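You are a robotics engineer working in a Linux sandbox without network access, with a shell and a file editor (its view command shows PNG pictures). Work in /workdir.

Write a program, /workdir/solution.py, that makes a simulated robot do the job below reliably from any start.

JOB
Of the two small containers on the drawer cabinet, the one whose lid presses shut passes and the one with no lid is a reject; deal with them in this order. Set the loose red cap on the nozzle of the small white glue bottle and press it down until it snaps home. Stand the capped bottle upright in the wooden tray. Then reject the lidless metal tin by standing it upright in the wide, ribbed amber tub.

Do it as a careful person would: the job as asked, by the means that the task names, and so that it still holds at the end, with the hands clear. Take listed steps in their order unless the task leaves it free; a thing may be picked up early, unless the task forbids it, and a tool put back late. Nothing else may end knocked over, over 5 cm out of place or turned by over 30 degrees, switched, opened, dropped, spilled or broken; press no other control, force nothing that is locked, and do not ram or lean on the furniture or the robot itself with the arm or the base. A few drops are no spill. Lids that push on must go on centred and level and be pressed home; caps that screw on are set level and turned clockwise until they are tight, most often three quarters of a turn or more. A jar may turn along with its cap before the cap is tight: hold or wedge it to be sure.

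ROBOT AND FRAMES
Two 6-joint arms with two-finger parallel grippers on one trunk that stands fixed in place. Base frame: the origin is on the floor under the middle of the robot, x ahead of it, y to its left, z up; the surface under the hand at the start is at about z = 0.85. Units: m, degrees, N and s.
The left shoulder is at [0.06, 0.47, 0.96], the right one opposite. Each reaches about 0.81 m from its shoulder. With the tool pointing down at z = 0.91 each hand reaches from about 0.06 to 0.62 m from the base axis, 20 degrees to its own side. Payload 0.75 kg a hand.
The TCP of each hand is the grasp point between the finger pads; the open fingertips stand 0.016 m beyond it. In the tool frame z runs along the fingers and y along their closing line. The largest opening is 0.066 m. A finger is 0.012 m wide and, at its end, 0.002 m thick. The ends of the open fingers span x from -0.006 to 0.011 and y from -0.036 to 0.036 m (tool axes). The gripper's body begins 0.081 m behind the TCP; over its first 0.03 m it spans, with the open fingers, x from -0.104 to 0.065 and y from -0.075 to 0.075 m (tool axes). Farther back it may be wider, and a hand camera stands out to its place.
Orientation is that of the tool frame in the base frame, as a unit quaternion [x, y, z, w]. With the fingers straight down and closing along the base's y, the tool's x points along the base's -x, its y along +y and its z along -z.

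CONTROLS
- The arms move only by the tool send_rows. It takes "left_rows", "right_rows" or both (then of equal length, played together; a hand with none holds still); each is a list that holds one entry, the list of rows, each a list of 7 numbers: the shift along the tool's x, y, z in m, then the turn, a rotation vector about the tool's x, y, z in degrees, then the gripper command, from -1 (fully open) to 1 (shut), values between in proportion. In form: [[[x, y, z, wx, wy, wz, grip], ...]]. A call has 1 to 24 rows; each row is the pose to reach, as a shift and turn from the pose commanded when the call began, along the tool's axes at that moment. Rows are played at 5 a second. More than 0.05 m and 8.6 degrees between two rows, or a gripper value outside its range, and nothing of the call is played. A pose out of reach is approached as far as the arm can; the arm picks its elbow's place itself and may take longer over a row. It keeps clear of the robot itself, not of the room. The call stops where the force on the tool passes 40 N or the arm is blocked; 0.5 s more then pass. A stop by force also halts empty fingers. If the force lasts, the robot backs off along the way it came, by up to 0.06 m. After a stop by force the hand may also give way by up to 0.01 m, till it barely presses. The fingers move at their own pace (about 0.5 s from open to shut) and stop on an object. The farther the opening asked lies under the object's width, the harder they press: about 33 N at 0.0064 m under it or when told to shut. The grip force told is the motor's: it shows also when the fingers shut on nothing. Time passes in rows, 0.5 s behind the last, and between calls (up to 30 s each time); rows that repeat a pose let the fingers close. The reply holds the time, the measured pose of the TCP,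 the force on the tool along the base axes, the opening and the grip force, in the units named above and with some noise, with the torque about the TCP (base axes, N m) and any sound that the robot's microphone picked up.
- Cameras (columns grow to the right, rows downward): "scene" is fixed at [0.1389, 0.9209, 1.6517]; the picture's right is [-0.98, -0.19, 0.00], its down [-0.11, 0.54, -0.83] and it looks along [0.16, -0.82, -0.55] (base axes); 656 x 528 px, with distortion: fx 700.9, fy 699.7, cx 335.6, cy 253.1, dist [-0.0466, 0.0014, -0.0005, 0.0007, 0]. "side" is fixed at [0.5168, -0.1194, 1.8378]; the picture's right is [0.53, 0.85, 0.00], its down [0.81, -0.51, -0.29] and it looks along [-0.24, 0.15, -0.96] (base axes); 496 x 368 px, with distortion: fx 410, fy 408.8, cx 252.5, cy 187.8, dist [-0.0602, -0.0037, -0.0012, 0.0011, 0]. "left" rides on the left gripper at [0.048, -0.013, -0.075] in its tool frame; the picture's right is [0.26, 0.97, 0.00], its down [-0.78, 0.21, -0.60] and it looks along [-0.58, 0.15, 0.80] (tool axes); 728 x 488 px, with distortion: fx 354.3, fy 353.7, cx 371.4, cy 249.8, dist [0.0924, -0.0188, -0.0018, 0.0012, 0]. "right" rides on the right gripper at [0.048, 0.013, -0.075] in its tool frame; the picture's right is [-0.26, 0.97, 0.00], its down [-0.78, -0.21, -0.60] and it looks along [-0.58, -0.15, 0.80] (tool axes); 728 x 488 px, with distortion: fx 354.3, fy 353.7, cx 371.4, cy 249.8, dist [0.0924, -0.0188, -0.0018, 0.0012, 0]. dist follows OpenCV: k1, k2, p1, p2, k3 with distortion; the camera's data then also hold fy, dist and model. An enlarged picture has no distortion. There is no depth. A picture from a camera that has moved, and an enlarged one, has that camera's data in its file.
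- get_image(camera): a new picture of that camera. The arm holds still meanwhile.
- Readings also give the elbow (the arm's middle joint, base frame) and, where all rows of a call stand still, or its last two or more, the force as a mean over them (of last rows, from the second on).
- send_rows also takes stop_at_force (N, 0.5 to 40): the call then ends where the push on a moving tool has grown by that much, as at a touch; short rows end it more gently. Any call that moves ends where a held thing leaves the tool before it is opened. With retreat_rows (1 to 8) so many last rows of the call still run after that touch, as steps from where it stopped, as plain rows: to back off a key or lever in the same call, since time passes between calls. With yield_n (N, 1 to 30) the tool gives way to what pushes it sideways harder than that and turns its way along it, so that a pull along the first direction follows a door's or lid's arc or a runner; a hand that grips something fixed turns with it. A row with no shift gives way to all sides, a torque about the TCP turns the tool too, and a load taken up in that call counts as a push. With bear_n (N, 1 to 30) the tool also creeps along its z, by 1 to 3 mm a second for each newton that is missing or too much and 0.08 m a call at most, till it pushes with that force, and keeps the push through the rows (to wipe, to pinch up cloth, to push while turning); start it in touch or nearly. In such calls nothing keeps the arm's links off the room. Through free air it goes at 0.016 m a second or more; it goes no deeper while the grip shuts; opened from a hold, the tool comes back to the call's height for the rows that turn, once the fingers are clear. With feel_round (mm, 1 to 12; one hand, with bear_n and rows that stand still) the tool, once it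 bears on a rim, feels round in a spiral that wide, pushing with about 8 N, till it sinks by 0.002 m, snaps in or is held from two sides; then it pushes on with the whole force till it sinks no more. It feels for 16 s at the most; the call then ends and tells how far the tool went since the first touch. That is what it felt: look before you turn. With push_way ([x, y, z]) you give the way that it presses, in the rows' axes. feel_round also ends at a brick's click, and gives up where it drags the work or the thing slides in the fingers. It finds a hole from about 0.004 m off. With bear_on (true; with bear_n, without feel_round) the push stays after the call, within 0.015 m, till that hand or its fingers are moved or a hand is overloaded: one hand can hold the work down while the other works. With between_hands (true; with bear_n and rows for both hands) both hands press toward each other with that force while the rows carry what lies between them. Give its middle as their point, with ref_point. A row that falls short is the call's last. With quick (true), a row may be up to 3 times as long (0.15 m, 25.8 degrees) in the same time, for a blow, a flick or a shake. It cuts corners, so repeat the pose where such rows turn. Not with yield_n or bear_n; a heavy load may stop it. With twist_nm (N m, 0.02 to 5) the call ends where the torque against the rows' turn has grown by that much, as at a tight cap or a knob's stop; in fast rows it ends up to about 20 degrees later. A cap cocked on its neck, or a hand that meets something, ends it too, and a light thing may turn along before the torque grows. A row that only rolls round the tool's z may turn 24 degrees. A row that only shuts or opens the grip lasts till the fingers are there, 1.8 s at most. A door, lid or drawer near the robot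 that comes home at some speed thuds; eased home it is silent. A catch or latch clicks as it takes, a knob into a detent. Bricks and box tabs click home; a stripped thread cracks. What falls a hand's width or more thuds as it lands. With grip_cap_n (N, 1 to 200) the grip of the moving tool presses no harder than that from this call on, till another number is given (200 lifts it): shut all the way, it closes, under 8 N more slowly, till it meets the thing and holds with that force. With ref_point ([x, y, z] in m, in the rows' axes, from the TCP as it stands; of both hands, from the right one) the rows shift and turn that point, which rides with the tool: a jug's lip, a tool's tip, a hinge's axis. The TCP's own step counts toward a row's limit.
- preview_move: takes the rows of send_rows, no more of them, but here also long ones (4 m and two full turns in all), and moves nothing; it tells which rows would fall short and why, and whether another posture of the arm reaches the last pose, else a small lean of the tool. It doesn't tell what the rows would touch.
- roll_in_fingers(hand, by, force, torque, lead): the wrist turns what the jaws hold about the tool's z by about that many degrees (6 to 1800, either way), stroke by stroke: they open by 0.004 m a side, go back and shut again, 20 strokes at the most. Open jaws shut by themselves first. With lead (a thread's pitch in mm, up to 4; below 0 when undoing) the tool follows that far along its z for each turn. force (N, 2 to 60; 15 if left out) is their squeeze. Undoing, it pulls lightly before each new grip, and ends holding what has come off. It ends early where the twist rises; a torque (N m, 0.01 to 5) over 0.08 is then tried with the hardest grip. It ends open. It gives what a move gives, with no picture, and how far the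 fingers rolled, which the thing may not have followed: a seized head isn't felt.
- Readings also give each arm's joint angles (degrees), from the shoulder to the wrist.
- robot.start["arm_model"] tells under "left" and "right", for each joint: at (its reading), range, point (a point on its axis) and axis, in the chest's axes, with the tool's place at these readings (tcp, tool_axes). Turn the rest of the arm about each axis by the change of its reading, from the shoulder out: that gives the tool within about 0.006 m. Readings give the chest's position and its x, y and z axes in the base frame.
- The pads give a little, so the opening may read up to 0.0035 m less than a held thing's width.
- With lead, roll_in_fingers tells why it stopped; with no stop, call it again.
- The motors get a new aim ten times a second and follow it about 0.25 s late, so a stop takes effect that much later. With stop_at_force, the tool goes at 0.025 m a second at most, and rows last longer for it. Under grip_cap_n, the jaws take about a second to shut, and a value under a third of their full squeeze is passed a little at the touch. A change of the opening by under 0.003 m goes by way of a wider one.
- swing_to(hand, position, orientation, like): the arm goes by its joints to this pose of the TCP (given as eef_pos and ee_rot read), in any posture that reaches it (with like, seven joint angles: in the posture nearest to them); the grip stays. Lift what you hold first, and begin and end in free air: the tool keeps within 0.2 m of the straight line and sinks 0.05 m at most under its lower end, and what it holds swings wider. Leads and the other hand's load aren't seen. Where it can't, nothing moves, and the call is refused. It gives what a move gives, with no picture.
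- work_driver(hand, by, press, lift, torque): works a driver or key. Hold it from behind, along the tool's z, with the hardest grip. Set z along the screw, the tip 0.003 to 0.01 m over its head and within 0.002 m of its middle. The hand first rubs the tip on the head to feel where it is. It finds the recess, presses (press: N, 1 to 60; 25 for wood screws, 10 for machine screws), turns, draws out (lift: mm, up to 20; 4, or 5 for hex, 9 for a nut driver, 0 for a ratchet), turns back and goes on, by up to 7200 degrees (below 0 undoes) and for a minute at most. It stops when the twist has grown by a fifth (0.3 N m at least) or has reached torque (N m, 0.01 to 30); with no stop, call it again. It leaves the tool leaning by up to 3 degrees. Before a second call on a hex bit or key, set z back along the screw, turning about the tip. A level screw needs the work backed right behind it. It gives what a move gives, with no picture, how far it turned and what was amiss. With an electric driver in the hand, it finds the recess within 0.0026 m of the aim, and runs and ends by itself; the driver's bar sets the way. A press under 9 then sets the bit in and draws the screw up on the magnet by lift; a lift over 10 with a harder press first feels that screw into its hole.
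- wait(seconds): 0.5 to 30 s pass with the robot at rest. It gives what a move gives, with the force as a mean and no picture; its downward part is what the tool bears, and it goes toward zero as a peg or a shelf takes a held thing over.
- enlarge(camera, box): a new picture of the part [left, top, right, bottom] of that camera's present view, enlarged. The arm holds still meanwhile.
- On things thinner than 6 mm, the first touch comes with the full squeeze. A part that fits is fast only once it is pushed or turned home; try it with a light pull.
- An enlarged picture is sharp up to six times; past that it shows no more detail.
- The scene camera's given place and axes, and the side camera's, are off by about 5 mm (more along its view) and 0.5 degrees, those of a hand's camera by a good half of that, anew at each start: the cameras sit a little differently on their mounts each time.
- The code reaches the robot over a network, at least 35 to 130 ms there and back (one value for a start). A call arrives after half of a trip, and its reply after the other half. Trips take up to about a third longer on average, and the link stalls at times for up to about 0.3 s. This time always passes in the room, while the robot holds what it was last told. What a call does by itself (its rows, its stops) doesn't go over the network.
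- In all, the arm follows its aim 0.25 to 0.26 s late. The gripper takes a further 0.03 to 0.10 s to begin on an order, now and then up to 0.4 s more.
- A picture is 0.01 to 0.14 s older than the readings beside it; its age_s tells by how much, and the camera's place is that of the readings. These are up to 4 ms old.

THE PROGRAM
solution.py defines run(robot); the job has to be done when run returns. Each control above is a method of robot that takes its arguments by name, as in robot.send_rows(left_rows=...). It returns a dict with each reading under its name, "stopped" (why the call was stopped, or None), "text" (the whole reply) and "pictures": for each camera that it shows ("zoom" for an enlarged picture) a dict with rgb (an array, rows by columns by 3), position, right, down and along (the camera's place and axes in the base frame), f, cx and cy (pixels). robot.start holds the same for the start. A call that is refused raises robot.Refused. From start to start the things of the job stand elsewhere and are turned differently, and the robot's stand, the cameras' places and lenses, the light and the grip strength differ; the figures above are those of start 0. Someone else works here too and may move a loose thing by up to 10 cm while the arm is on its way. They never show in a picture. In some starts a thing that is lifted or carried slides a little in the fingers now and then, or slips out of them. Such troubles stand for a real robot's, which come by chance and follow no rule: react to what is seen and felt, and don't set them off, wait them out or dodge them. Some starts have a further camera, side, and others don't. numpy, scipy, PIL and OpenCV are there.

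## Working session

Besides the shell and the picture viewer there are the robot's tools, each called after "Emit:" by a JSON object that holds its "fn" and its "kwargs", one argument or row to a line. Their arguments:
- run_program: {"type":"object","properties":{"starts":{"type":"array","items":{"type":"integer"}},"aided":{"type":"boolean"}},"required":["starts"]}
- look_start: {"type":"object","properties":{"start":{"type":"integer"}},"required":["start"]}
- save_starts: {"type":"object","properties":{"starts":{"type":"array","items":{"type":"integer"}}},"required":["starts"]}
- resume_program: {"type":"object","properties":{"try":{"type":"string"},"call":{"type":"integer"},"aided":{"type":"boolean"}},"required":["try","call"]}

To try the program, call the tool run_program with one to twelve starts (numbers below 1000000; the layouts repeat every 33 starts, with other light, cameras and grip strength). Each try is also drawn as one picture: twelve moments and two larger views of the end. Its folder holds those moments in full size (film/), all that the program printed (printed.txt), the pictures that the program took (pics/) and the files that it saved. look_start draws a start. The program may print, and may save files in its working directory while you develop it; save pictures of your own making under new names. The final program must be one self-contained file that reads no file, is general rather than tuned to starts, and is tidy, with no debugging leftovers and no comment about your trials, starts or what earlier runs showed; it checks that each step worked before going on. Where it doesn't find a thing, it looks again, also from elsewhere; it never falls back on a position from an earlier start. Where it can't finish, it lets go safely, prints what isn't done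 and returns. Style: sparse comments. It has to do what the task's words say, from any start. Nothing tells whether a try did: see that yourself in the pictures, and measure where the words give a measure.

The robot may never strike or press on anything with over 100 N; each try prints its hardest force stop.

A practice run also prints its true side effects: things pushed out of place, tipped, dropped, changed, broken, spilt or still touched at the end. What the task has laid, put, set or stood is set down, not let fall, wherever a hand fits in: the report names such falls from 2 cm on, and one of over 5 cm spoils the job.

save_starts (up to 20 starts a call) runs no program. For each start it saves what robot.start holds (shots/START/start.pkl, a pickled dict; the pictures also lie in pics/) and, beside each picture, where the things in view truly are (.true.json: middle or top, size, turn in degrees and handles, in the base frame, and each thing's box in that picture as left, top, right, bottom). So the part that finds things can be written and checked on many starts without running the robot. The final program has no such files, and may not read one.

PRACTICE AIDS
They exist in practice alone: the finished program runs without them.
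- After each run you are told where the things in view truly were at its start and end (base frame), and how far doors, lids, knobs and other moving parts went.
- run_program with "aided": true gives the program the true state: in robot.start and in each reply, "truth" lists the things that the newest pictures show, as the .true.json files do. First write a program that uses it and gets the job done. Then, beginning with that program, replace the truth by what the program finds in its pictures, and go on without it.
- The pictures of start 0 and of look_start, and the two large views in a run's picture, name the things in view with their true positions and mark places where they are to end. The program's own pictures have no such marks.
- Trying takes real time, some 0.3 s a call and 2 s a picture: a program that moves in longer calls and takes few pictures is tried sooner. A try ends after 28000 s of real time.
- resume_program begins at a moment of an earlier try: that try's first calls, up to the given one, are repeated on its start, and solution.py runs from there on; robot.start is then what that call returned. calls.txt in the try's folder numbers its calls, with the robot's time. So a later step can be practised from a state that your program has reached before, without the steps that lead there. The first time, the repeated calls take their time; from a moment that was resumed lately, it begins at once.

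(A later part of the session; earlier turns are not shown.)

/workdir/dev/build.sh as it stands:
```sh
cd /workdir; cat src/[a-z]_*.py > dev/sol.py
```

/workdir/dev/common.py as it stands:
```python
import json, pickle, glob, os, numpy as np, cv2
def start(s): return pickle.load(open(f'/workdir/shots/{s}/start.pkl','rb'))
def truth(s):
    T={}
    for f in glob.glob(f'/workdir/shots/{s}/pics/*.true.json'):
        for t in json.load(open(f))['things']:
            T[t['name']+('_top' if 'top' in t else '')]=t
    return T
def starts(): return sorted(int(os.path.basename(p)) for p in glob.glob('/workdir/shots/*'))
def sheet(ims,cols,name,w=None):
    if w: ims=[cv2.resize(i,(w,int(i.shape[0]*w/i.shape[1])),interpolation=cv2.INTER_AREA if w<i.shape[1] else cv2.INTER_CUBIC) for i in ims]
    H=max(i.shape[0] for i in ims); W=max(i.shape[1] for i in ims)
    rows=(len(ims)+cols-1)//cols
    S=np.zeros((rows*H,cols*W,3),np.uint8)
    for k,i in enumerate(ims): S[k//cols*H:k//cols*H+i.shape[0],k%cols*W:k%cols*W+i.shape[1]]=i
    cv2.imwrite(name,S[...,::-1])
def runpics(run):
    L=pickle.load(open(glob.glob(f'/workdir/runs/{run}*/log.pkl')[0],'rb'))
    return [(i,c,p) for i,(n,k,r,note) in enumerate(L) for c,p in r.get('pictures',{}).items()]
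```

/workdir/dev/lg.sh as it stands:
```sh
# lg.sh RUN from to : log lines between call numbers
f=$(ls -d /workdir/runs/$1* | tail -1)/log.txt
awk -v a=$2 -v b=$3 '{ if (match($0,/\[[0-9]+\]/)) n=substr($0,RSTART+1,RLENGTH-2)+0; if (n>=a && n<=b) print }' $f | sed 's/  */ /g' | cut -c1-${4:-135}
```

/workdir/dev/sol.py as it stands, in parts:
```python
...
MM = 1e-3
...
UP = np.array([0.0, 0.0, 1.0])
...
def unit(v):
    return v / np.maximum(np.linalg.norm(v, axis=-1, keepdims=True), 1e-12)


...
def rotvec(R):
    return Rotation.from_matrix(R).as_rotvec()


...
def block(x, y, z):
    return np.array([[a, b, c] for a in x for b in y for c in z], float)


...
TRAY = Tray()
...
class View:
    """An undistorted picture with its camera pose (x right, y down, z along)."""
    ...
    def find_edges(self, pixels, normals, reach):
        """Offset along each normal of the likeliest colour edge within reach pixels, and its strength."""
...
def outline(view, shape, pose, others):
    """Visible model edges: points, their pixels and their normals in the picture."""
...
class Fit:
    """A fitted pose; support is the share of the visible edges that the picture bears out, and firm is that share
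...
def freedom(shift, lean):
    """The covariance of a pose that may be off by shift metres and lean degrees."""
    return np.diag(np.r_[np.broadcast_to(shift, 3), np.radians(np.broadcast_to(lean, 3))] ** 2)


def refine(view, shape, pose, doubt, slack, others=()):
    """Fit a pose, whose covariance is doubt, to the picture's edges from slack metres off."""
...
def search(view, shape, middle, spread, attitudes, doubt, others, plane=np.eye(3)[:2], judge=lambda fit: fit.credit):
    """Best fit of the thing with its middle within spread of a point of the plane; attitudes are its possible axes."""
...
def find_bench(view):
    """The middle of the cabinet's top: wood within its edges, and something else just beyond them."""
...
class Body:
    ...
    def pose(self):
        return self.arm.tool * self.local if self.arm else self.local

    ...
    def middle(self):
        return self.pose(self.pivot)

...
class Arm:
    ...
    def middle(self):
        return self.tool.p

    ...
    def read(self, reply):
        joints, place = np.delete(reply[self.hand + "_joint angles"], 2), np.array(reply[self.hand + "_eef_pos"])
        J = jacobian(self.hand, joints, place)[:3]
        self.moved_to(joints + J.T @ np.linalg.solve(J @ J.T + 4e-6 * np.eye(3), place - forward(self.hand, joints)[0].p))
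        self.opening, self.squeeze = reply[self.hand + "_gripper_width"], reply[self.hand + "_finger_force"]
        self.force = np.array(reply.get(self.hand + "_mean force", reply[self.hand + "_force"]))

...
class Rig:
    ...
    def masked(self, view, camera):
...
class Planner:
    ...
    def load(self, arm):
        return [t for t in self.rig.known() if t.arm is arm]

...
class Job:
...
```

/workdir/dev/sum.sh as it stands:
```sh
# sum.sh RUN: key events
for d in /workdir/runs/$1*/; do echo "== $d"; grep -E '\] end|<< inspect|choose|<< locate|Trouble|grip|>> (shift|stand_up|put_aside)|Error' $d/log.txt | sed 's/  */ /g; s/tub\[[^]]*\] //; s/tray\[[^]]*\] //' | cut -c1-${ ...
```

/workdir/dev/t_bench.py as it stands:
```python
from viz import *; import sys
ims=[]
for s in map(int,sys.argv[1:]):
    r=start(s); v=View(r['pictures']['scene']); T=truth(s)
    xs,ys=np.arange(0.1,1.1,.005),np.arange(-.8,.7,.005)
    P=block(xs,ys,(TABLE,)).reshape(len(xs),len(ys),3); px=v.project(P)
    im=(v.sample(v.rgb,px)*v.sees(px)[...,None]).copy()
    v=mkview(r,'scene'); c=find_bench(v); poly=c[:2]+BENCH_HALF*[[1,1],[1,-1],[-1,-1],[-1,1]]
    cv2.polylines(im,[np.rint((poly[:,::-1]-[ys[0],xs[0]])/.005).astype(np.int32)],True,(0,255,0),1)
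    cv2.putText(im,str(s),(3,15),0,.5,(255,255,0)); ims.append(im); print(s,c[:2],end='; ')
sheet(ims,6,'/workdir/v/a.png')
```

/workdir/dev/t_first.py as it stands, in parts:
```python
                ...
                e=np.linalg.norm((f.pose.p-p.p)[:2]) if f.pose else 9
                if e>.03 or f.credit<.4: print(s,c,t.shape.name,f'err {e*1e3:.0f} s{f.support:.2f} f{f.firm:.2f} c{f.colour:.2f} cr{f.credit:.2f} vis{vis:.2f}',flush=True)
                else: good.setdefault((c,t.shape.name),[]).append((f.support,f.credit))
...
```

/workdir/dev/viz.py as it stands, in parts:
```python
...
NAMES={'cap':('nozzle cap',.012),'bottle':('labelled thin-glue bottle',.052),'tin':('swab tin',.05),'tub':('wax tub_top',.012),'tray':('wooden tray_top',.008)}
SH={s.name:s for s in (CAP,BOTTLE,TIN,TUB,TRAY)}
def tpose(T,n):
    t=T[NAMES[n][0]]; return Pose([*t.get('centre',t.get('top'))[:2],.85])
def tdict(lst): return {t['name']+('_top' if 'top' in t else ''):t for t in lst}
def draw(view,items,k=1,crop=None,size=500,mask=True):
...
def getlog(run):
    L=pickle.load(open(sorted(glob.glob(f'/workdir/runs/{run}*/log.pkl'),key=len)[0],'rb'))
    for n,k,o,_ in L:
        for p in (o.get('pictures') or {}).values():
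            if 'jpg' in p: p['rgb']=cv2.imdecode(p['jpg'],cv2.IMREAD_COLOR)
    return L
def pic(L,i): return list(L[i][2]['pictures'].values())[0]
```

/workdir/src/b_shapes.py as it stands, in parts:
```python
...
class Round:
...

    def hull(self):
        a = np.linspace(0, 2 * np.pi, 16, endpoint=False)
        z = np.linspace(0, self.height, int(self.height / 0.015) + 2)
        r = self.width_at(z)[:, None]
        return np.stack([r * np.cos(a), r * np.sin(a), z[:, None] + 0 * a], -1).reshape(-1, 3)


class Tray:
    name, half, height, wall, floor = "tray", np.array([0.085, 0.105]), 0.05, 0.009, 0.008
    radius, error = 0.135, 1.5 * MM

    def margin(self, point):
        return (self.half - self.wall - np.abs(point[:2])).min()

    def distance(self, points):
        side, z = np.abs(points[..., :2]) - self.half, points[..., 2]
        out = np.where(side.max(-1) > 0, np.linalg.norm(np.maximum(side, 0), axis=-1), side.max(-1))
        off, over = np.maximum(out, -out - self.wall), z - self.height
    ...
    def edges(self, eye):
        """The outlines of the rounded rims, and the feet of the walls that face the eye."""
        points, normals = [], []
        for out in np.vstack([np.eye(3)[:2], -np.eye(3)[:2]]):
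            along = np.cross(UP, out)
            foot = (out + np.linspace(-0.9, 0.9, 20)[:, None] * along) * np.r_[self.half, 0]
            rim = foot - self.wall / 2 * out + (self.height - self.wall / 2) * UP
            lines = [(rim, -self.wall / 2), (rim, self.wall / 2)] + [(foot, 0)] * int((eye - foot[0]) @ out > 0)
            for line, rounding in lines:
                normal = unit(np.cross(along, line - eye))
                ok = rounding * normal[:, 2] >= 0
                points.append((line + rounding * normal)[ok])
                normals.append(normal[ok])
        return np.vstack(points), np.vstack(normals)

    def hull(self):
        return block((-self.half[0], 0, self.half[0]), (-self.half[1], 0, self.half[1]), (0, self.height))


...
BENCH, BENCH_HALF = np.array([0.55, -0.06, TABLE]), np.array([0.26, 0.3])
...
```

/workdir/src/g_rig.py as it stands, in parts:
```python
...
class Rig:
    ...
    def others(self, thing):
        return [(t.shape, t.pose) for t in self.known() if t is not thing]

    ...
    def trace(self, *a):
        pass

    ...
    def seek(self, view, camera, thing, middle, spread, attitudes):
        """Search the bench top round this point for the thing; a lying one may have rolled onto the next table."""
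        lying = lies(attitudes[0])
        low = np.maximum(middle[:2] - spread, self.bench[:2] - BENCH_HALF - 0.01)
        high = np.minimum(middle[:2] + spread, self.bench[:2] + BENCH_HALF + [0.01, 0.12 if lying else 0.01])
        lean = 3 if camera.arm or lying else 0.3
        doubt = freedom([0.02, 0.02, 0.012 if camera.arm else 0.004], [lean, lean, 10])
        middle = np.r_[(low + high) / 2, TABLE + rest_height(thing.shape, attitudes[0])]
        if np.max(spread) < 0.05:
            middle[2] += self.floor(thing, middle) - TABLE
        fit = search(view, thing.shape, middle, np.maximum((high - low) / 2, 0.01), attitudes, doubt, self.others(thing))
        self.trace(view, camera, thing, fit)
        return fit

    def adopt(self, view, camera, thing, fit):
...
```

View /workdir/runs/034_start104/film.png

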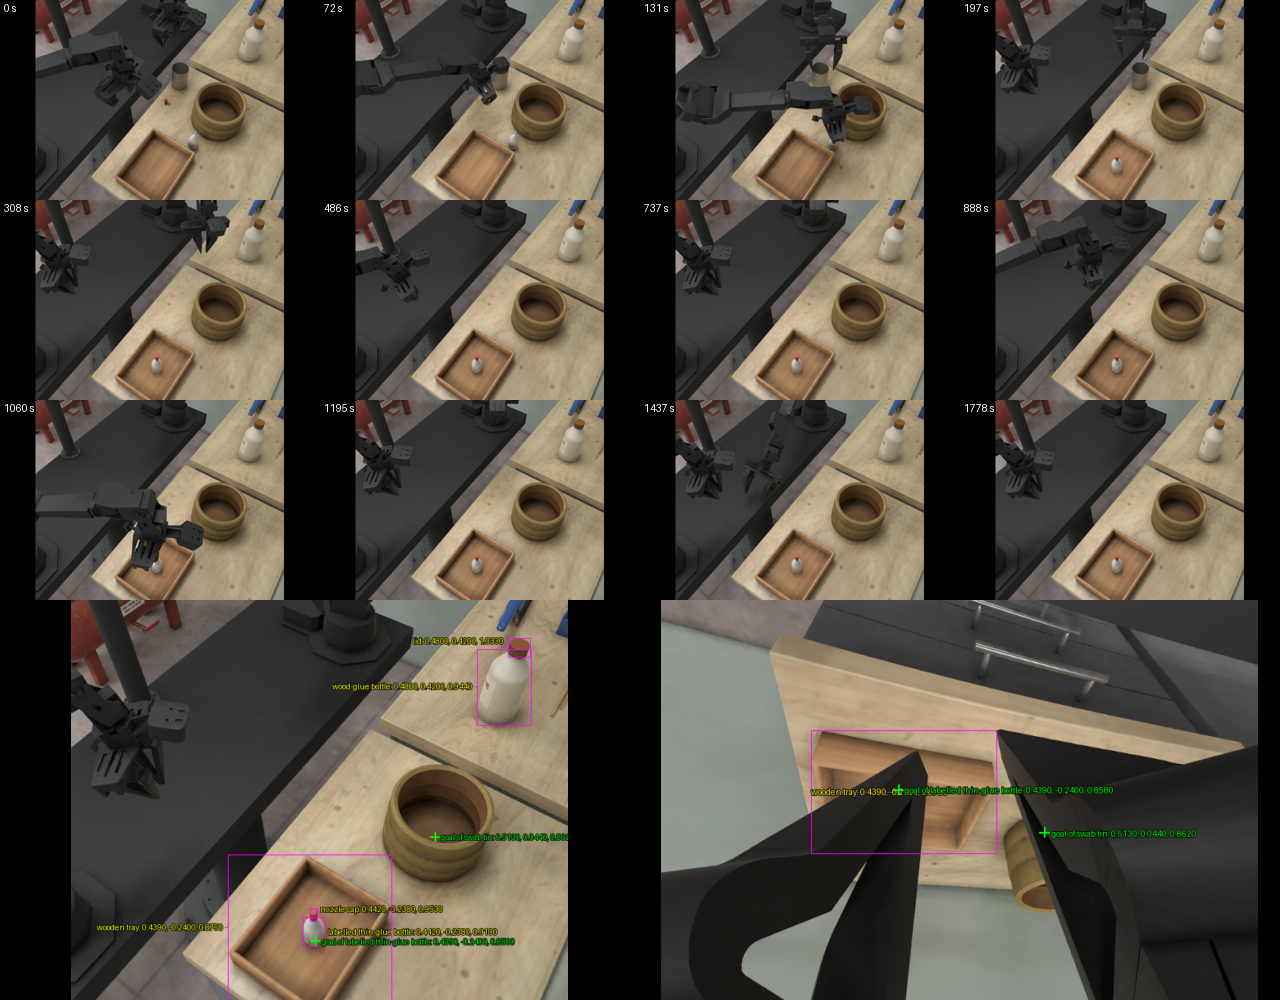

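```bash
cd /workdir/dev; cat > rd.py <<'E'
"""rd.py RUN hand from to: readings"""
from viz import *; import sys
L=pickle.load(open(sorted(glob.glob(f'/workdir/runs/{sys.argv[1]}*/log.pkl'),key=len)[0],'rb')); h=sys.argv[2]
np.set_printoptions(precision=1,suppress=True)
for i in range(int(sys.argv[3]),int(sys.argv[4])+1):
    n,k,o,_=L[i]
    if o.get('pictures'): continue
    rows=k.get(h+'_rows',[[]])[0]
    print(i,n,len(rows),np.array(o[h+'_eef_pos'])*1e3,'F',o[h+'_force'],o.get(h+'_mean force',''),'T',o[h+'_wrist_torque'],'w',o[h+'_gripper_width'],o[h+'_finger_force'],'t',o['clock'])
E
python rd.py 034_start104 right 14 25; python rd.py 034_start104 left 92 102; python - <<'E'
from viz import *
L=pickle.load(open('/workdir/runs/034_start104/log.pkl','rb'))
print(np.array(L[100][1]['left_rows'][0])[:,:3]*1e3); print(L[100][2]['text'][:600])
E
sh lg.sh 034_start104 228 262 130 | grep -v "s0.[0-5]" | head -40
```

```text
15 send_rows 3 [311.8   2.9 935. ] F [7.4, 13.5, 2.8] [5.94, 11.21, 1.59] T [-0.36, 0.26, -0.03] w 0.03 0.1 t 53.3
16 send_rows 11 [314.    7.9 900.6] F [6.0, 12.3, 1.7]  T [-0.32, 0.06, 0.0] w 0.03 0.0 t 56.1
18 send_rows 10 [316.8   8.3 877.5] F [-6.3, -12.0, -4.1]  T [0.29, -0.22, 0.02] w 0.03 0.1 t 59.0
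19 send_rows 6 [317.7   9.2 874.5] F [0.2, 0.0, -2.4]  T [0.37, -0.3, 0.05] w 0.03 0.1 t 60.8
20 send_rows 6 [316.7   9.1 876.9] F [-0.8, -2.4, -0.9]  T [-0.25, 0.0, 0.0] w 0.03 0.0 t 62.5
22 send_rows 3 [317.6   9.5 880.2] F [0.3, 1.3, 2.2] [-1.37, -2.34, 1.55] T [-0.1, 0.11, -0.01] w 0.0192 6.5 t 63.8
23 wait 0 [318.    8.9 880.3] F [2.8, 3.4, 2.8] [3.03, 3.72, 2.26] T [-0.31, 0.25, -0.02] w 0.0112 3.0 t 66.4
24 send_rows 3 [317.2   9.5 880.2] F [-1.9, -2.4, 0.0] [-0.9, -1.22, 0.09] T [0.1, -0.19, 0.05] w 0.0294 0.1 t 67.5
25 send_rows 11 [315.    4.3 917.5] F [7.4, 15.0, 2.8]  T [-0.44, 0.19, -0.01] w 0.0294 0.1 t 70.3
92 send_rows 10 [289.1  93.6 949.4] F [-2.1, 1.7, -3.6]  T [-0.37, -0.15, 0.06] w 0.0256 0.0 t 204.3
93 send_rows 6 [291.1  94.5 948.9] F [-0.6, 1.7, -2.7]  T [-0.39, -0.17, 0.03] w 0.0256 0.1 t 206.0
94 send_rows 6 [291.1  94.7 948.5] F [-4.0, 6.1, -3.1]  T [-0.33, -0.25, 0.0] w 0.0256 0.0 t 207.8
95 send_rows 6 [290.9  93.3 949.1] F [-0.5, -1.9, -1.3]  T [-0.29, -0.25, 0.01] w 0.0256 0.1 t 209.6
97 send_rows 3 [290.8  93.6 949.1] F [-1.4, 2.2, 0.4] [-1.28, 1.09, -0.26] T [-0.38, -0.16, 0.04] w 0.0045 27.1 t 211.3
98 send_rows 9 [291.5  93.4 964.6] F [5.8, -6.6, -1.2]  T [0.08, 0.15, 0.04] w 0.0044 26.6 t 213.7
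100 send_rows 15 [ 293.1   92.7 1077.7] F [2.7, -5.0, 7.2]  T [0.3, 0.2, -0.03] w 0.0001 21.6 t 219.7
101 swing_to 0 [ 293.2   92.2 1077.1] F [-5.2, 6.5, -8.3]  T [-0.36, -0.16, 0.02] w 0.0001 21.1 t 220.5
102 wait 0 [ 293.4   92.  1077.5] F [-0.8, 1.9, -3.3] [-3.57, 5.38, -6.43] T [-0.18, -0.08, 0.02] w 0.0001 21.0 t 223.0
[[  -1.99    1.26   -0.49]
 [  -5.06    1.21   -5.53]
 [  -9.19    0.95  -13.29]
 [ -15.4     0.56  -24.83]
 [ -23.06    0.08  -39.11]
 [ -31.56   -0.43  -55.03]
 [ -40.36   -0.96  -71.48]
 [ -48.87   -1.45  -87.36]
 [ -56.46   -1.88 -101.62]
 [ -60.17   -1.94 -102.63]
 [ -63.7    -2.07 -106.74]
 [ -65.26   -2.41 -109.53]
 [ -65.26   -2.41 -109.53]
 [ -65.26   -2.41 -109.53]
 [ -65.7    -2.79 -114.61]]
clock: 219.7
left_eef_pos: [0.2931, 0.0927, 1.0777]
left_ee_rot: [0.48, 0.843, -0.127, 0.206]
left_force: [2.7, -5.0, 7.2]
left_wrist_torque: [0.3, 0.2, -0.03]
left_gripper_width: 0.0001
left_finger_force: 21.6
left_joint angles: [57.5, -1.8, 0.0, 93.3, 2.1, 60.6, -2.5]
left_elbow: [0.0868, 0.4272, 1.2631]
right_eef_pos: [0.1522, -0.2383, 1.1019]
right_ee_rot: [-0.255, 0.955, 0.046, 0.142]
right_force: [-0.3, 0.5, -0.6]
right_wrist_torque: [0.14, -0.06, -0.01]
right_gripper_width: 0.0269
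right_finger_force: 0.0
right_joint angles: [77.8, -28.9, 0.0, 111.0, -12.0, 85.7, 47.5]
right_elbow: [0.03
 [228] scene f701 tin s0.94/0.41 c0.71 v0.35 at [ 250.7 -120.2 881.8] [0. 1. 0.]
 [229] scene f3144 tin s0.89/0.41 c0.92 v0.43 miss [ 1.6 -16.1 2.1] [-0.1 -1.3 0.6] z1.4
[229] >> inspect tin t=1018
 [234] right f492 tin s0.84/0.34 c0.28 v0.82 miss [-45.7 -10.7 -24.6] [ 1.2 -0.9 -0.2] z2.3
 [234] scene f3953 tin s0.65/0.36 c0.65 v0.74 miss [48.3 41.6 15.2] [ 0.4 -3.2 -0.7] z3.5
 [234] left f767 tin s0.61/0.09 c0.72 v1.00 miss [ 24. 108. -66.2] [-2.3 0.8 0.2] z6.1
[234] end [-0. -1. -0.] 0.408 0.0432 491.7
[234] end [-0. -1. -0.] 0.272 0.0172 3953.4
[234] << inspect tin True tub[-1.6 1.4 0.6] tray[-3.9 1.9 -0. ] tin[-68.6 -84.5 825. ] bottle[-4.5 2.4 1.6]
[234] << locate tin True tub[-1.6 1.4 0.6] tray[-3.9 1.9 -0. ] tin[-68.6 -84.5 825. ] bottle[-4.5 2.4 1.6]
[234] choose tin -0.0119 left 40.0 [ 70.6 31.1 91.9 55.3 18.2 -67.7]
[234] >> pick tin t=1074
 [238] left f354 tray s0.93/0.78 c0.37 v0.65 miss [ 2.7 -3.3 0.2] [-0.3 -0.4 -0.2] z0.3
 [238] left f354 bottle s0.91/0.81 c0.79 v0.93 miss [-2. 2.8 1.4] [ 0.6 1.3 -15. ] z0.8
 [241] left f434 tin s0.61/0.28 c0.55 v0.69 miss [-50.5 11.2 62.1] [ 1.5 -0.3 0.1] z10.7
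 [244] left f354 tray s1.00/0.64 c0.27 v0.29 miss [ 1. -0.3 -0.3] [-0.1 -0.3 0. ] z0.1
 [244] left f354 tin s0.61/0.21 c0.61 v0.60 miss [-50.8 -29. 10.5] [-2.1 0.6 0.4] z3.4
 [244] left f354 bottle s0.86/0.71 c0.85 v0.36 miss [-2.7 2.1 1.5] [-1.5 -2.4 -0. ] z0.9
 [245] left f365 tin s0.60/0.15 c0.61 v0.58 miss [-49.9 -15.5 13.9] [-1.5 -0.3 0.4] z3.6
 [248] left f365 tin s0.66/0.18 c0.70 v0.53 miss [-50.7 -15.5 -3.9] [-1.9 0.8 0.5] z2.5
[262] grip 0.0 0.0635 15.0
[262] Trouble: the grip on the tin has failed
[262] >> recover t=1121
```

```bash
cd /workdir; for s in 119 117; do grep -E "tray s|<< (survey|set_down bottle)" runs/034_start$s/log.txt | sed 's/  */ /g' | cut -c1-120| head -16; done; python - <<'E'
import cv2,sys,glob; sys.path.insert(0,'dev')
from common import sheet
sheet([cv2.imread(f'runs/034_start{s}/tr/004_scene.jpg')[...,::-1].copy() for s in (119,117)],2,'v/a.png',800)
E
```

```text
 [3] scene f652 tray s0.69/0.54 c0.79 v0.57 at [ 417.5 -219.7 871.1] [-0. -0. 1.]
 [4] scene f2212 tray s0.78/0.66 c0.80 v0.57 miss [-2.7 1.3 -8.5] [-0.3 0.3 -0.2] z0.8
 [7] side f468 tray s0.61/0.48 c0.58 v0.89 miss [-1.8 -5.8 3.7] [-2.8 5.3 0.5] z1.7
 [7] right f354 tray s0.72/0.61 c0.81 v0.89 miss [-1.7 2.3 -6.8] [ 0.8 5.9 -1.7] z2.2
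[7] << survey None tub[2.6 2.6 0.5] tray[-15.3 23.3 -0. ] tin[ 1.1 2.8 -0. ] bottle[ 0.9 1.3 -0. ] cap[0.9 3.1 0.1]
 [30] left f354 tray s0.65/0.53 c0.66 v0.72 miss [ 22.5 -18.8 -14.8] [ 0.4 -0.2 -0.5] z2.9
 [53] right f354 tray s0.81/0.63 c0.65 v0.41 miss [-12.7 3.4 0.2] [ 0.1 -0.2 -0.5] z1.8
 [54] right f379 tray s0.79/0.59 c0.71 v0.41 miss [-2.6 2.9 0. ] [-0.7 -2.4 -1.3] z0.5
[62] << set_down bottle None tub[-0.6 0.9 0.6] tray[-12.8 22.4 -0. ] tin[-1.9 1.7 0.1] bottle[3.9 2.1 1.6]
 [66] left f354 tray s0.60/0.34 c0.60 v0.42 miss [ 4. -15.5 -8.3] [-2.8 2.8 -3.4] z1.1
 [69] left f354 tray s0.84/0.55 c0.64 v0.27 miss [ 13. -25.4 -16.7] [ 0.5 -0.8 0.8] z0.9
 [97] scene f2588 tray s0.47/0.28 c0.63 v0.98 miss [12.9 3.9 6.9] [-2. 0.5 -0.3] z3.2
 [3] scene f653 tray s0.90/0.77 c0.95 v1.00 at [ 552.5 -290.9 878.2] [-0. -0. 1.]
 [4] scene f1459 tray s0.73/0.66 c0.66 v1.00 miss [ 1. -33.7 0.8] [-0.9 -1. -0.2] z2.5
 [7] side f420 tray s0.83/0.67 c0.86 v1.00 miss [ -0.3 4.9 -45.1] [-1.8 0.9 -0.4] z3.6
 [7] right f354 tray s0.98/0.92 c0.89 v0.78 miss [-10.3 15. -11.7] [-0.3 1.2 -0.8] z1.1
[7] << survey None tub[-1.6 -1.5 0.5] tray[ 1.1 -19.4 -0. ] tin[-1.6 -2.5 -0. ] bottle[-1.2 -2.6 0. ] cap[-1.6 -2.1 0.1]
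 [25] right f354 tray s0.87/0.70 c0.62 v0.51 miss [-2.4 15.8 -0.8] [-0.9 -0.3 1. ] z2.9
 [27] left f354 tray s0.89/0.68 c0.36 v0.93 miss [ 2.5 8.8 -4.6] [ 0.5 -0.6 0.5] z1.6
 [50] right f354 tray s0.97/0.86 c0.65 v0.40 miss [-10.2 -0.9 11.1] [ 0.2 -0.1 -0.1] z2.2
 [51] right f379 tray s0.90/0.81 c0.57 v0.41 miss [ 1.1 -3.2 3.9] [-0.1 -0.2 -0.3] z1.5
[59] << set_down bottle None tub[-1.2 -0.9 0.6] tray[ 1.1 -6.1 -0.1] tin[-1.1 -2.4 -0.1] bottle[3.7 0.9 1.6]
 [95] scene f1737 tray s0.70/0.41 c0.90 v1.00 miss [-2.4 -0.7 -0.7] [-0.1 -1.3 0. ] z1.1
```

View /workdir/v/a.png

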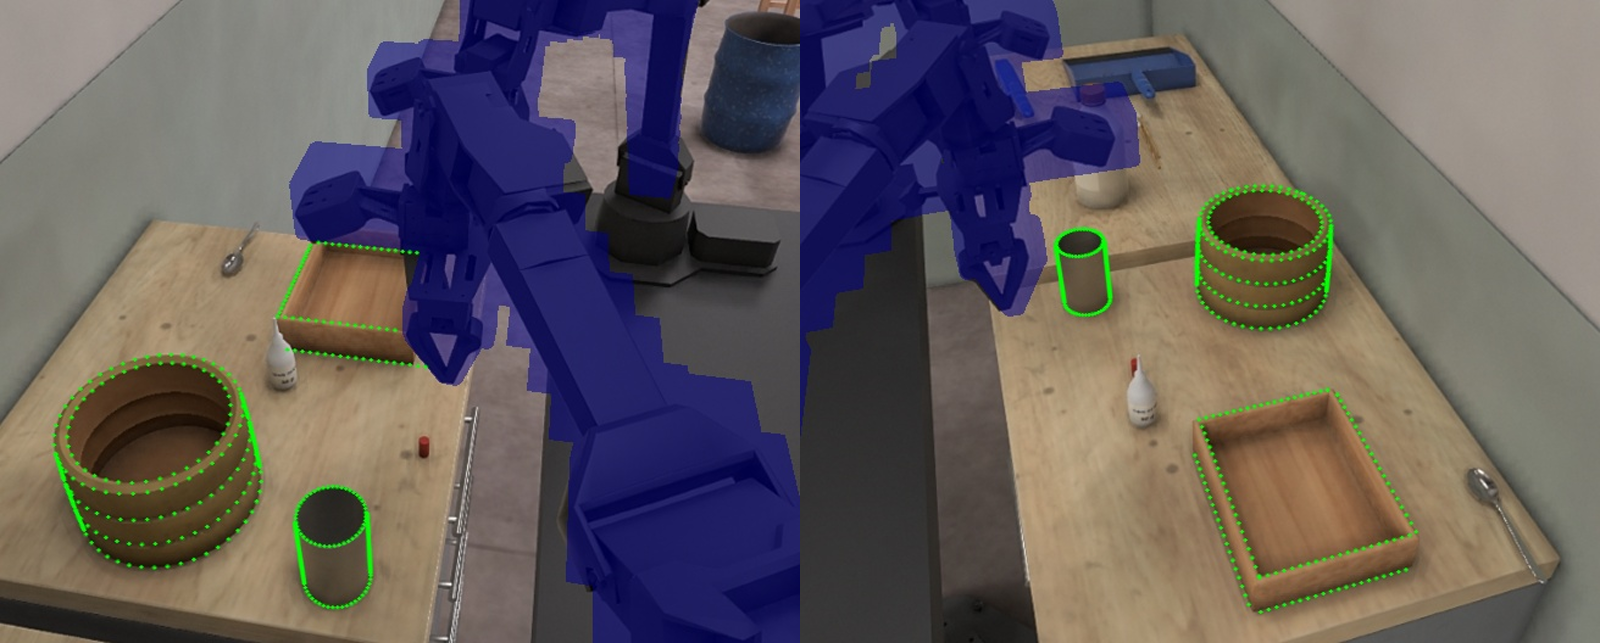

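```bash
cd /workdir/dev; export OMP_NUM_THREADS=1; cat > t_tr3.py <<'E'
from viz import *; import sol
ims=[]
for run,i in (('034_start117',4),('034_start119',4)):
    L=getlog(run); v=View(pic(L,i),View(L[0][2]['pictures']['scene']).wood); T=tdict(L[0][2]['truth']); p=tpose(T,'tray')
    print(T['wooden tray'])
    for slack in (.003,.006,.011,.03):
        f=refine(v,TRAY,p,freedom([.02,.02,.004],[.3,.3,10]),slack); print(run,slack,f.support,(f.pose.p-p.p)*1e3,np.degrees(rotvec(f.pose.R)))
        if slack==.011: ims.append(draw(v,[(TRAY,f.pose)],k=1.4))
sheet(ims,2,'/workdir/v/a.png')
E
python t_tr3.py
```

```text
{'name': 'wooden tray', 'centre': [0.56, -0.29, 0.875], 'size': [0.21, 0.17, 0.05], 'yaw': 90.0, 'tilt': 0, 'foot_top_z': [0.85, 0.9]}
034_start117 0.003 0.6733544752398143 [ 1.14  5.14 -5.26] [ 0.89 -0.07  0.29]
034_start117 0.006 0.6333333333333333 [-6.    0.9   0.36] [ 0.14 -0.4   0.45]
034_start117 0.011 0.6333333333333333 [-5.99  0.93  0.34] [ 0.14 -0.4   0.45]
034_start117 0.03 0.6333333333333333 [-6.    0.92  0.35] [ 0.14 -0.39  0.45]
{'name': 'wooden tray', 'centre': [0.431, -0.24, 0.875], 'size': [0.21, 0.17, 0.05], 'yaw': 90.0, 'tilt': 0, 'foot_top_z': [0.85, 0.9]}
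034_start119 0.003 0.6552459656259452 [3.09 4.34 0.72] [-0.41 -0.01 -0.18]
034_start119 0.006 0.6553161113893515 [3.09 4.36 0.74] [-0.41 -0.01 -0.17]
034_start119 0.011 0.6552077305622236 [3.09 4.36 0.73] [-0.41 -0.01 -0.17]
034_start119 0.03 0.6553832465069764 [3.08 4.37 0.74] [-0.41 -0.01 -0.17]
```

View /workdir/v/a.png

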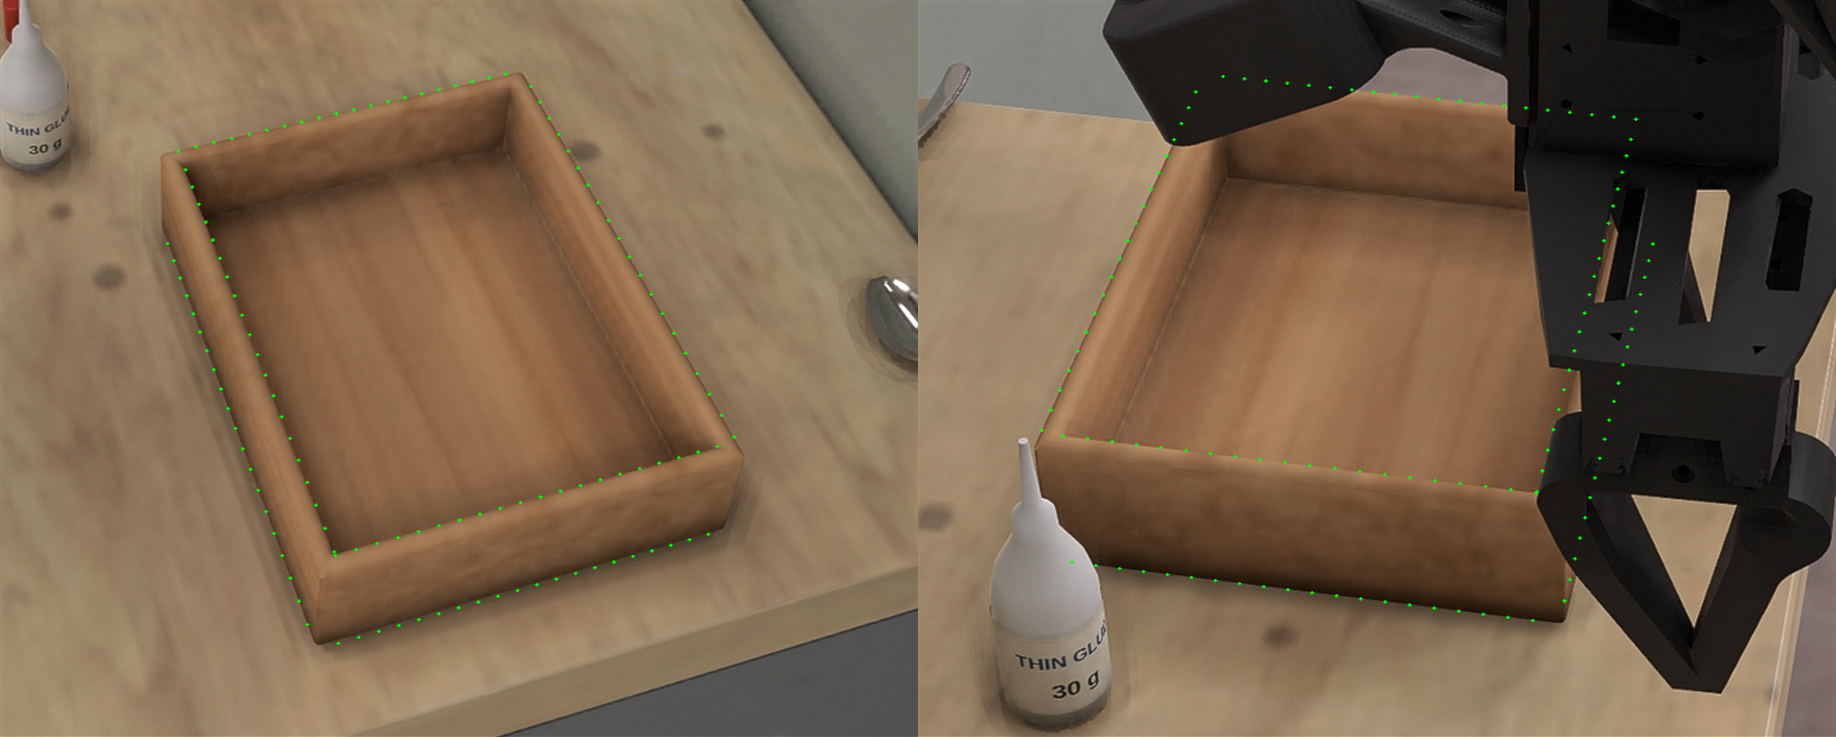

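```bash
cd /workdir/dev; export OMP_NUM_THREADS=1; cat > t_tr4.py <<'E'
from viz import *; import sol,sys
class T2(Tray):
    def __init__(s,hx,hy,h,wall,rt,rf): s.half=np.array([hx,hy])*MM; s.height=h*MM; s.wall=wall*MM; s.rt=rt*MM; s.rf=rf*MM
    def edges(s,eye):
        points,normals=[],[]
        for out in np.vstack([np.eye(3)[:2], -np.eye(3)[:2]]):
            along=np.cross(UP,out); foot=(out+np.linspace(-0.9,0.9,20)[:,None]*along)*np.r_[s.half,0]
            top=foot+(s.height-s.rt)*UP
            facing=(eye-foot[0])@out>0
            if facing: lines=[(top-(s.wall-s.rt)*out,s.rt,1),(foot+s.rf*(UP-out),s.rf,-1)]
            else: lines=[(top-s.rt*out,s.rt,1)]+[(top-(s.wall-s.rt)*out,s.rt,-1)]*int((eye-foot[0])@out>-s.wall and 0)
            for line,r,sg in lines:
                n=unit(np.cross(along,line-eye)); n*=np.sign(n@(UP*sg+(out*(-sg if facing else 1))))[:,None]
                points.append(line+r*n); normals.append(n)
        return np.vstack(points),np.vstack(normals)
class R: pass
V=[]
for d in sorted(glob.glob('/workdir/runs/03[34]_*')):
    if '104' in d: continue
    L=getlog(d[14:]); r=R(); r.start=L[0][2]; r.Refused=Exception; rig=Job(r).rig; T=tdict(L[0][2]['truth'])
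    v=View(pic(L,4),rig.cameras['scene'].lens.wood); rig.masked(v,rig.cameras['scene'])
    oth=[(SH[n],tpose(T,n)) for n in ('tub','tin','bottle') if NAMES[n][0] in T]
    p=tpose(T,'tray'); f=max((refine(v,TRAY,p,freedom([.01,.01,.004],[.3,.3,1]),sl,oth) for sl in (.004,.008,.015)),key=lambda f:f.support)
    V.append((d[18:],v,f.pose,oth,p))
def score(sh,show=False):
    out=[]
    for d,v,p,oth,p0 in V:
        f=refine(v,sh,p,freedom([.01,.01,.004],[.3,.3,1]),.004,oth)
        pts,px,n,_=outline(v,sh,f.pose,oth); off,st=v.find_edges(px,n,5)
        out.append((f.support,np.mean(np.exp(-(off/1.2)**2)*(st>.03))))
    if show: print(np.array(out)[:,0])
    return np.mean(out,0)
print(len(V),score(TRAY,1))
x=np.array([85,105,50,9,4.5,3.]); best=score(T2(*x))[1]
for st in (1,.5,.25):
    for rep in range(2):
        for k in range(6):
            for sg in (1,-1):
                y=x.copy(); y[k]+=sg*st
                if y[4]>y[3]/2+1e-9 or y[5]<0: continue
                s=score(T2(*y))[1]
                if s>best: best,x=s,y; break
    print(x,best,flush=True)
print(score(T2(*x),1))
E
timeout 570 python t_tr4.py
```

```text
[0.8  0.73 0.98 0.91 0.66 0.8  0.66 0.96 0.97 0.92 0.81 0.78 0.75 0.82 0.74 0.88 0.94 0.98 0.96]
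19 [0.84 0.8 ]
[ 85.  105.   50.    9.    3.5   3. ] 0.8789792497186892
[ 85.  105.   50.    8.5   3.    3. ] 0.9037983836025001
[ 85.   105.25  49.75   8.25   2.75   2.75] 0.9153549430346393
[0.98 0.97 0.98 0.96 0.83 0.82 0.84 0.96 0.91 0.94 0.98 0.99 0.99 0.85 0.97 0.92 0.94 0.97 0.96]
[0.94 0.92]
```

```bash
cd /workdir; python - <<'E'
p='src/b_shapes.py'; s=open(p).read()
a=s.index('        """The outlines of the rounded rims, and the feet'); b=s.index('    def hull(self):\n        return block((-self.half')
s=s[:a]+'''        """The outlines of the rounded edges: inner rim and foot of a wall that faces the eye, else its outer rim."""
        points, normals, r = [], [], self.rounding
        for out in np.vstack([np.eye(3)[:2], -np.eye(3)[:2]]):
            along = np.cross(UP, out)
            foot = (out + np.linspace(-0.9, 0.9, 20)[:, None] * along) * np.r_[self.half, 0]
            rim = foot + (self.height - r) * UP
            near = [(rim - (self.wall - r) * out, UP - out), (foot + r * (UP - out), out - UP)]
            for line, side in near if (eye - foot[0]) @ out > 0 else [(rim - r * out, UP + out)]:
                normal = unit(np.cross(along, line - eye))
                normals.append(normal * np.sign(normal @ side)[:, None])
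                points.append(line + r * normals[-1])
        return np.vstack(points), np.vstack(normals)

'''+s[b:]
s=s.replace('''np.array([0.085, 0.105]), 0.05, 0.009, 0.008
    radius, error = 0.135, 1.5 * MM''','''np.array([0.085, 0.105]), 0.05, 0.008, 0.008
    radius, rounding, error = 0.135, 2.7 * MM, 1.2 * MM''')
open(p,'w').write(s)
p='src/g_rig.py'; s=open(p).read()
s=s.replace('''        fit = search(view, thing.shape, middle, np.maximum((high - low) / 2, 0.01), attitudes, doubt, self.others(thing))
        self.trace(view, camera, thing, fit)
        return fit
''','''        supported = lambda fit: (np.abs(fit.pose(thing.pivot)[:2] - sum(edges) / 2) < (edges[1] - edges[0]) / 2).all()
        fit = search(view, thing.shape, middle, np.maximum((high - low) / 2, 0.01), attitudes, doubt, self.others(thing),
                     judge=lambda fit: fit.credit * supported(fit))
        self.trace(view, camera, thing, fit)
        return fit if supported(fit) else Fit(fit.pose)
''')
s=s.replace('''        low = np.maximum(middle[:2] - spread, self.bench[:2] - BENCH_HALF - 0.01)
        high = np.minimum(middle[:2] + spread, self.bench[:2] + BENCH_HALF + [0.01, 0.12 if lying else 0.01])
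''','''        half = BENCH_HALF + (0.025 if camera.arm else 0.01)
        edges = self.bench[:2] - half, self.bench[:2] + half + [0, 0.11 * lying]
        low, high = np.maximum(middle[:2] - spread, edges[0]), np.minimum(middle[:2] + spread, edges[1])
''')
s=s.replace("supported = lambda fit: (np.abs(fit.pose(thing.pivot)[:2] - sum(edges) / 2) < (edges[1] - edges[0]) / 2).all()","supported = lambda fit: np.array_equal(at := fit.pose(thing.pivot)[:2], np.clip(at, *edges))")
open(p,'w').write(s)
E
sh dev/build.sh; cd dev; export OMP_NUM_THREADS=1; cat > t_edge.py <<'E'
from viz import *
m=[]
for s in starts():
    b=find_bench(View(start(s)['pictures']['scene'])); T=truth(s)
    m.append((s%33,s,*(b[:2]*1e3),*[(BENCH_HALF-np.abs(tpose(T,n).p-b)[:2]).min()*1e3 for n in ('cap','bottle','tin')]))
m=np.array(sorted(m))
for k in range(23):
    x=m[m[:,0]==k]; print(k,x[:,2].astype(int),x[:,3].astype(int),x[:,4:].min(0).astype(int))
E
python t_edge.py; sed -i 's/if e>.03 or f.credit<.4/if e>(.018 if t.shape is TRAY else .03) or f.credit<.4 or t.shape is TRAY and f.support<.8/' t_first.py; timeout 500 python t_first.py scene tray
```

```text
0 [525 530 525 545] [-39 -34 -34 -49] [29 20 44]
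1 [525 535 540 530] [-39 -44 -29 -34] [133  65  68]
2 [540 535 505 520] [-79 -84 -74 -79] [ 13 182  65]
3 [530 540 530 535] [-34 -64 -29 -29] [ 26 184  31]
4 [530 535 535 530] [-129 -139 -139 -154] [148  86  40]
5 [530 525 530 540] [-79 -74 -84 -69] [ 38 214  30]
6 [575 585 590 580] [ -9 -29 -39 -44] [ 79 129  28]
7 [535 535 535 540] [-79 -99 -79 -89] [134 206 102]
8 [540 520 530 500] [-94 -99 -74  80] [45 25 32]
9 [515 525 540 520] [-79 -84 -89 -89] [ 79 100  33]
10 [590 590 590 585] [-124 -154 -114 -134] [79 36 25]
11 [545 515 545 535] [-134   35 -124 -124] [74 77 47]
12 [545 545 525 530] [-89 -69 -94 -89] [118  38  17]
13 [535 525 550 530] [-79 -84 -74 -84] [69 19 26]
14 [575 580 575] [-34 -14  -9] [ 89 225  56]
15 [535 545 535] [-64 -64 -84] [11 84 19]
16 [585 575 585] [-34 -44 -44] [146  96  74]
17 [545 540 535] [-84 -69 -84] [126 160  98]
18 [535 540 530] [-124 -139 -134] [159 151  47]
19 [540 530 535] [-24 -29 -29] [145  84  75]
20 [550 535 535] [-79 -94 -74] [ 20 204  43]
21 [525 535 545] [-114 -124 -124] [ 11 160  16]
22 [520 525 535] [-179 -184 -184] [128  89  34]
4 scene tray err 17 s0.79 f0.55 c0.96 cr0.79 vis0.71
6 scene tray err 12 s0.76 f0.65 c0.59 cr0.75 vis0.80
12 scene tray err 18 s0.93 f0.87 c0.80 cr0.93 vis0.88
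21 scene tray err 53 s0.70 f0.59 c0.75 cr0.70 vis0.80
68 scene tray err 9 s0.69 f0.62 c0.80 cr0.69 vis0.84
72 scene tray err 7 s0.80 f0.66 c0.67 cr0.80 vis0.88
80 scene tray err 18 s0.83 f0.66 c0.72 cr0.83 vis1.00
83 scene tray err 10 s0.74 f0.59 c0.72 cr0.74 vis1.00
107 scene tray err 2 s0.76 f0.60 c0.74 cr0.76 vis1.00
119 scene tray err 23 s0.71 f0.57 c0.82 cr0.69 vis0.46
132 scene tray err 20 s0.93 f0.88 c0.85 cr0.93 vis1.00
135 scene tray err 8 s0.78 f0.66 c0.73 cr0.78 vis0.62
('scene', 'tray') 71 [0.8  0.82 0.88 0.8  0.82 0.88]
190.35323095321655
```

```bash
cd /workdir/dev; export OMP_NUM_THREADS=1; sed -i 's/sheet(ims,6,/sheet([cv2.resize(i,None,fx=1.3,fy=1.3) for i in ims],4,/' t_bench.py; python t_bench.py 140 77 102 134 101 68 76 132; python - <<'E'
import cv2; from viz import *
a=cv2.imread('/workdir/v/a.png')[...,::-1]; b=np.hstack([cv2.resize(start(s)['pictures']['scene']['rgb'],(520,418)) for s in (140,77,21)])
sheet([a,b],1,'/workdir/v/a.png')
E
```

```text
140 [0.5  0.08]; 77 [ 0.52 -0.13]; 102 [ 0.53 -0.03]; 134 [ 0.52 -0.08]; 101 [ 0.51 -0.07]; 68 [ 0.54 -0.08]; 76 [ 0.59 -0.15]; 132 [ 0.55 -0.05]; 
```

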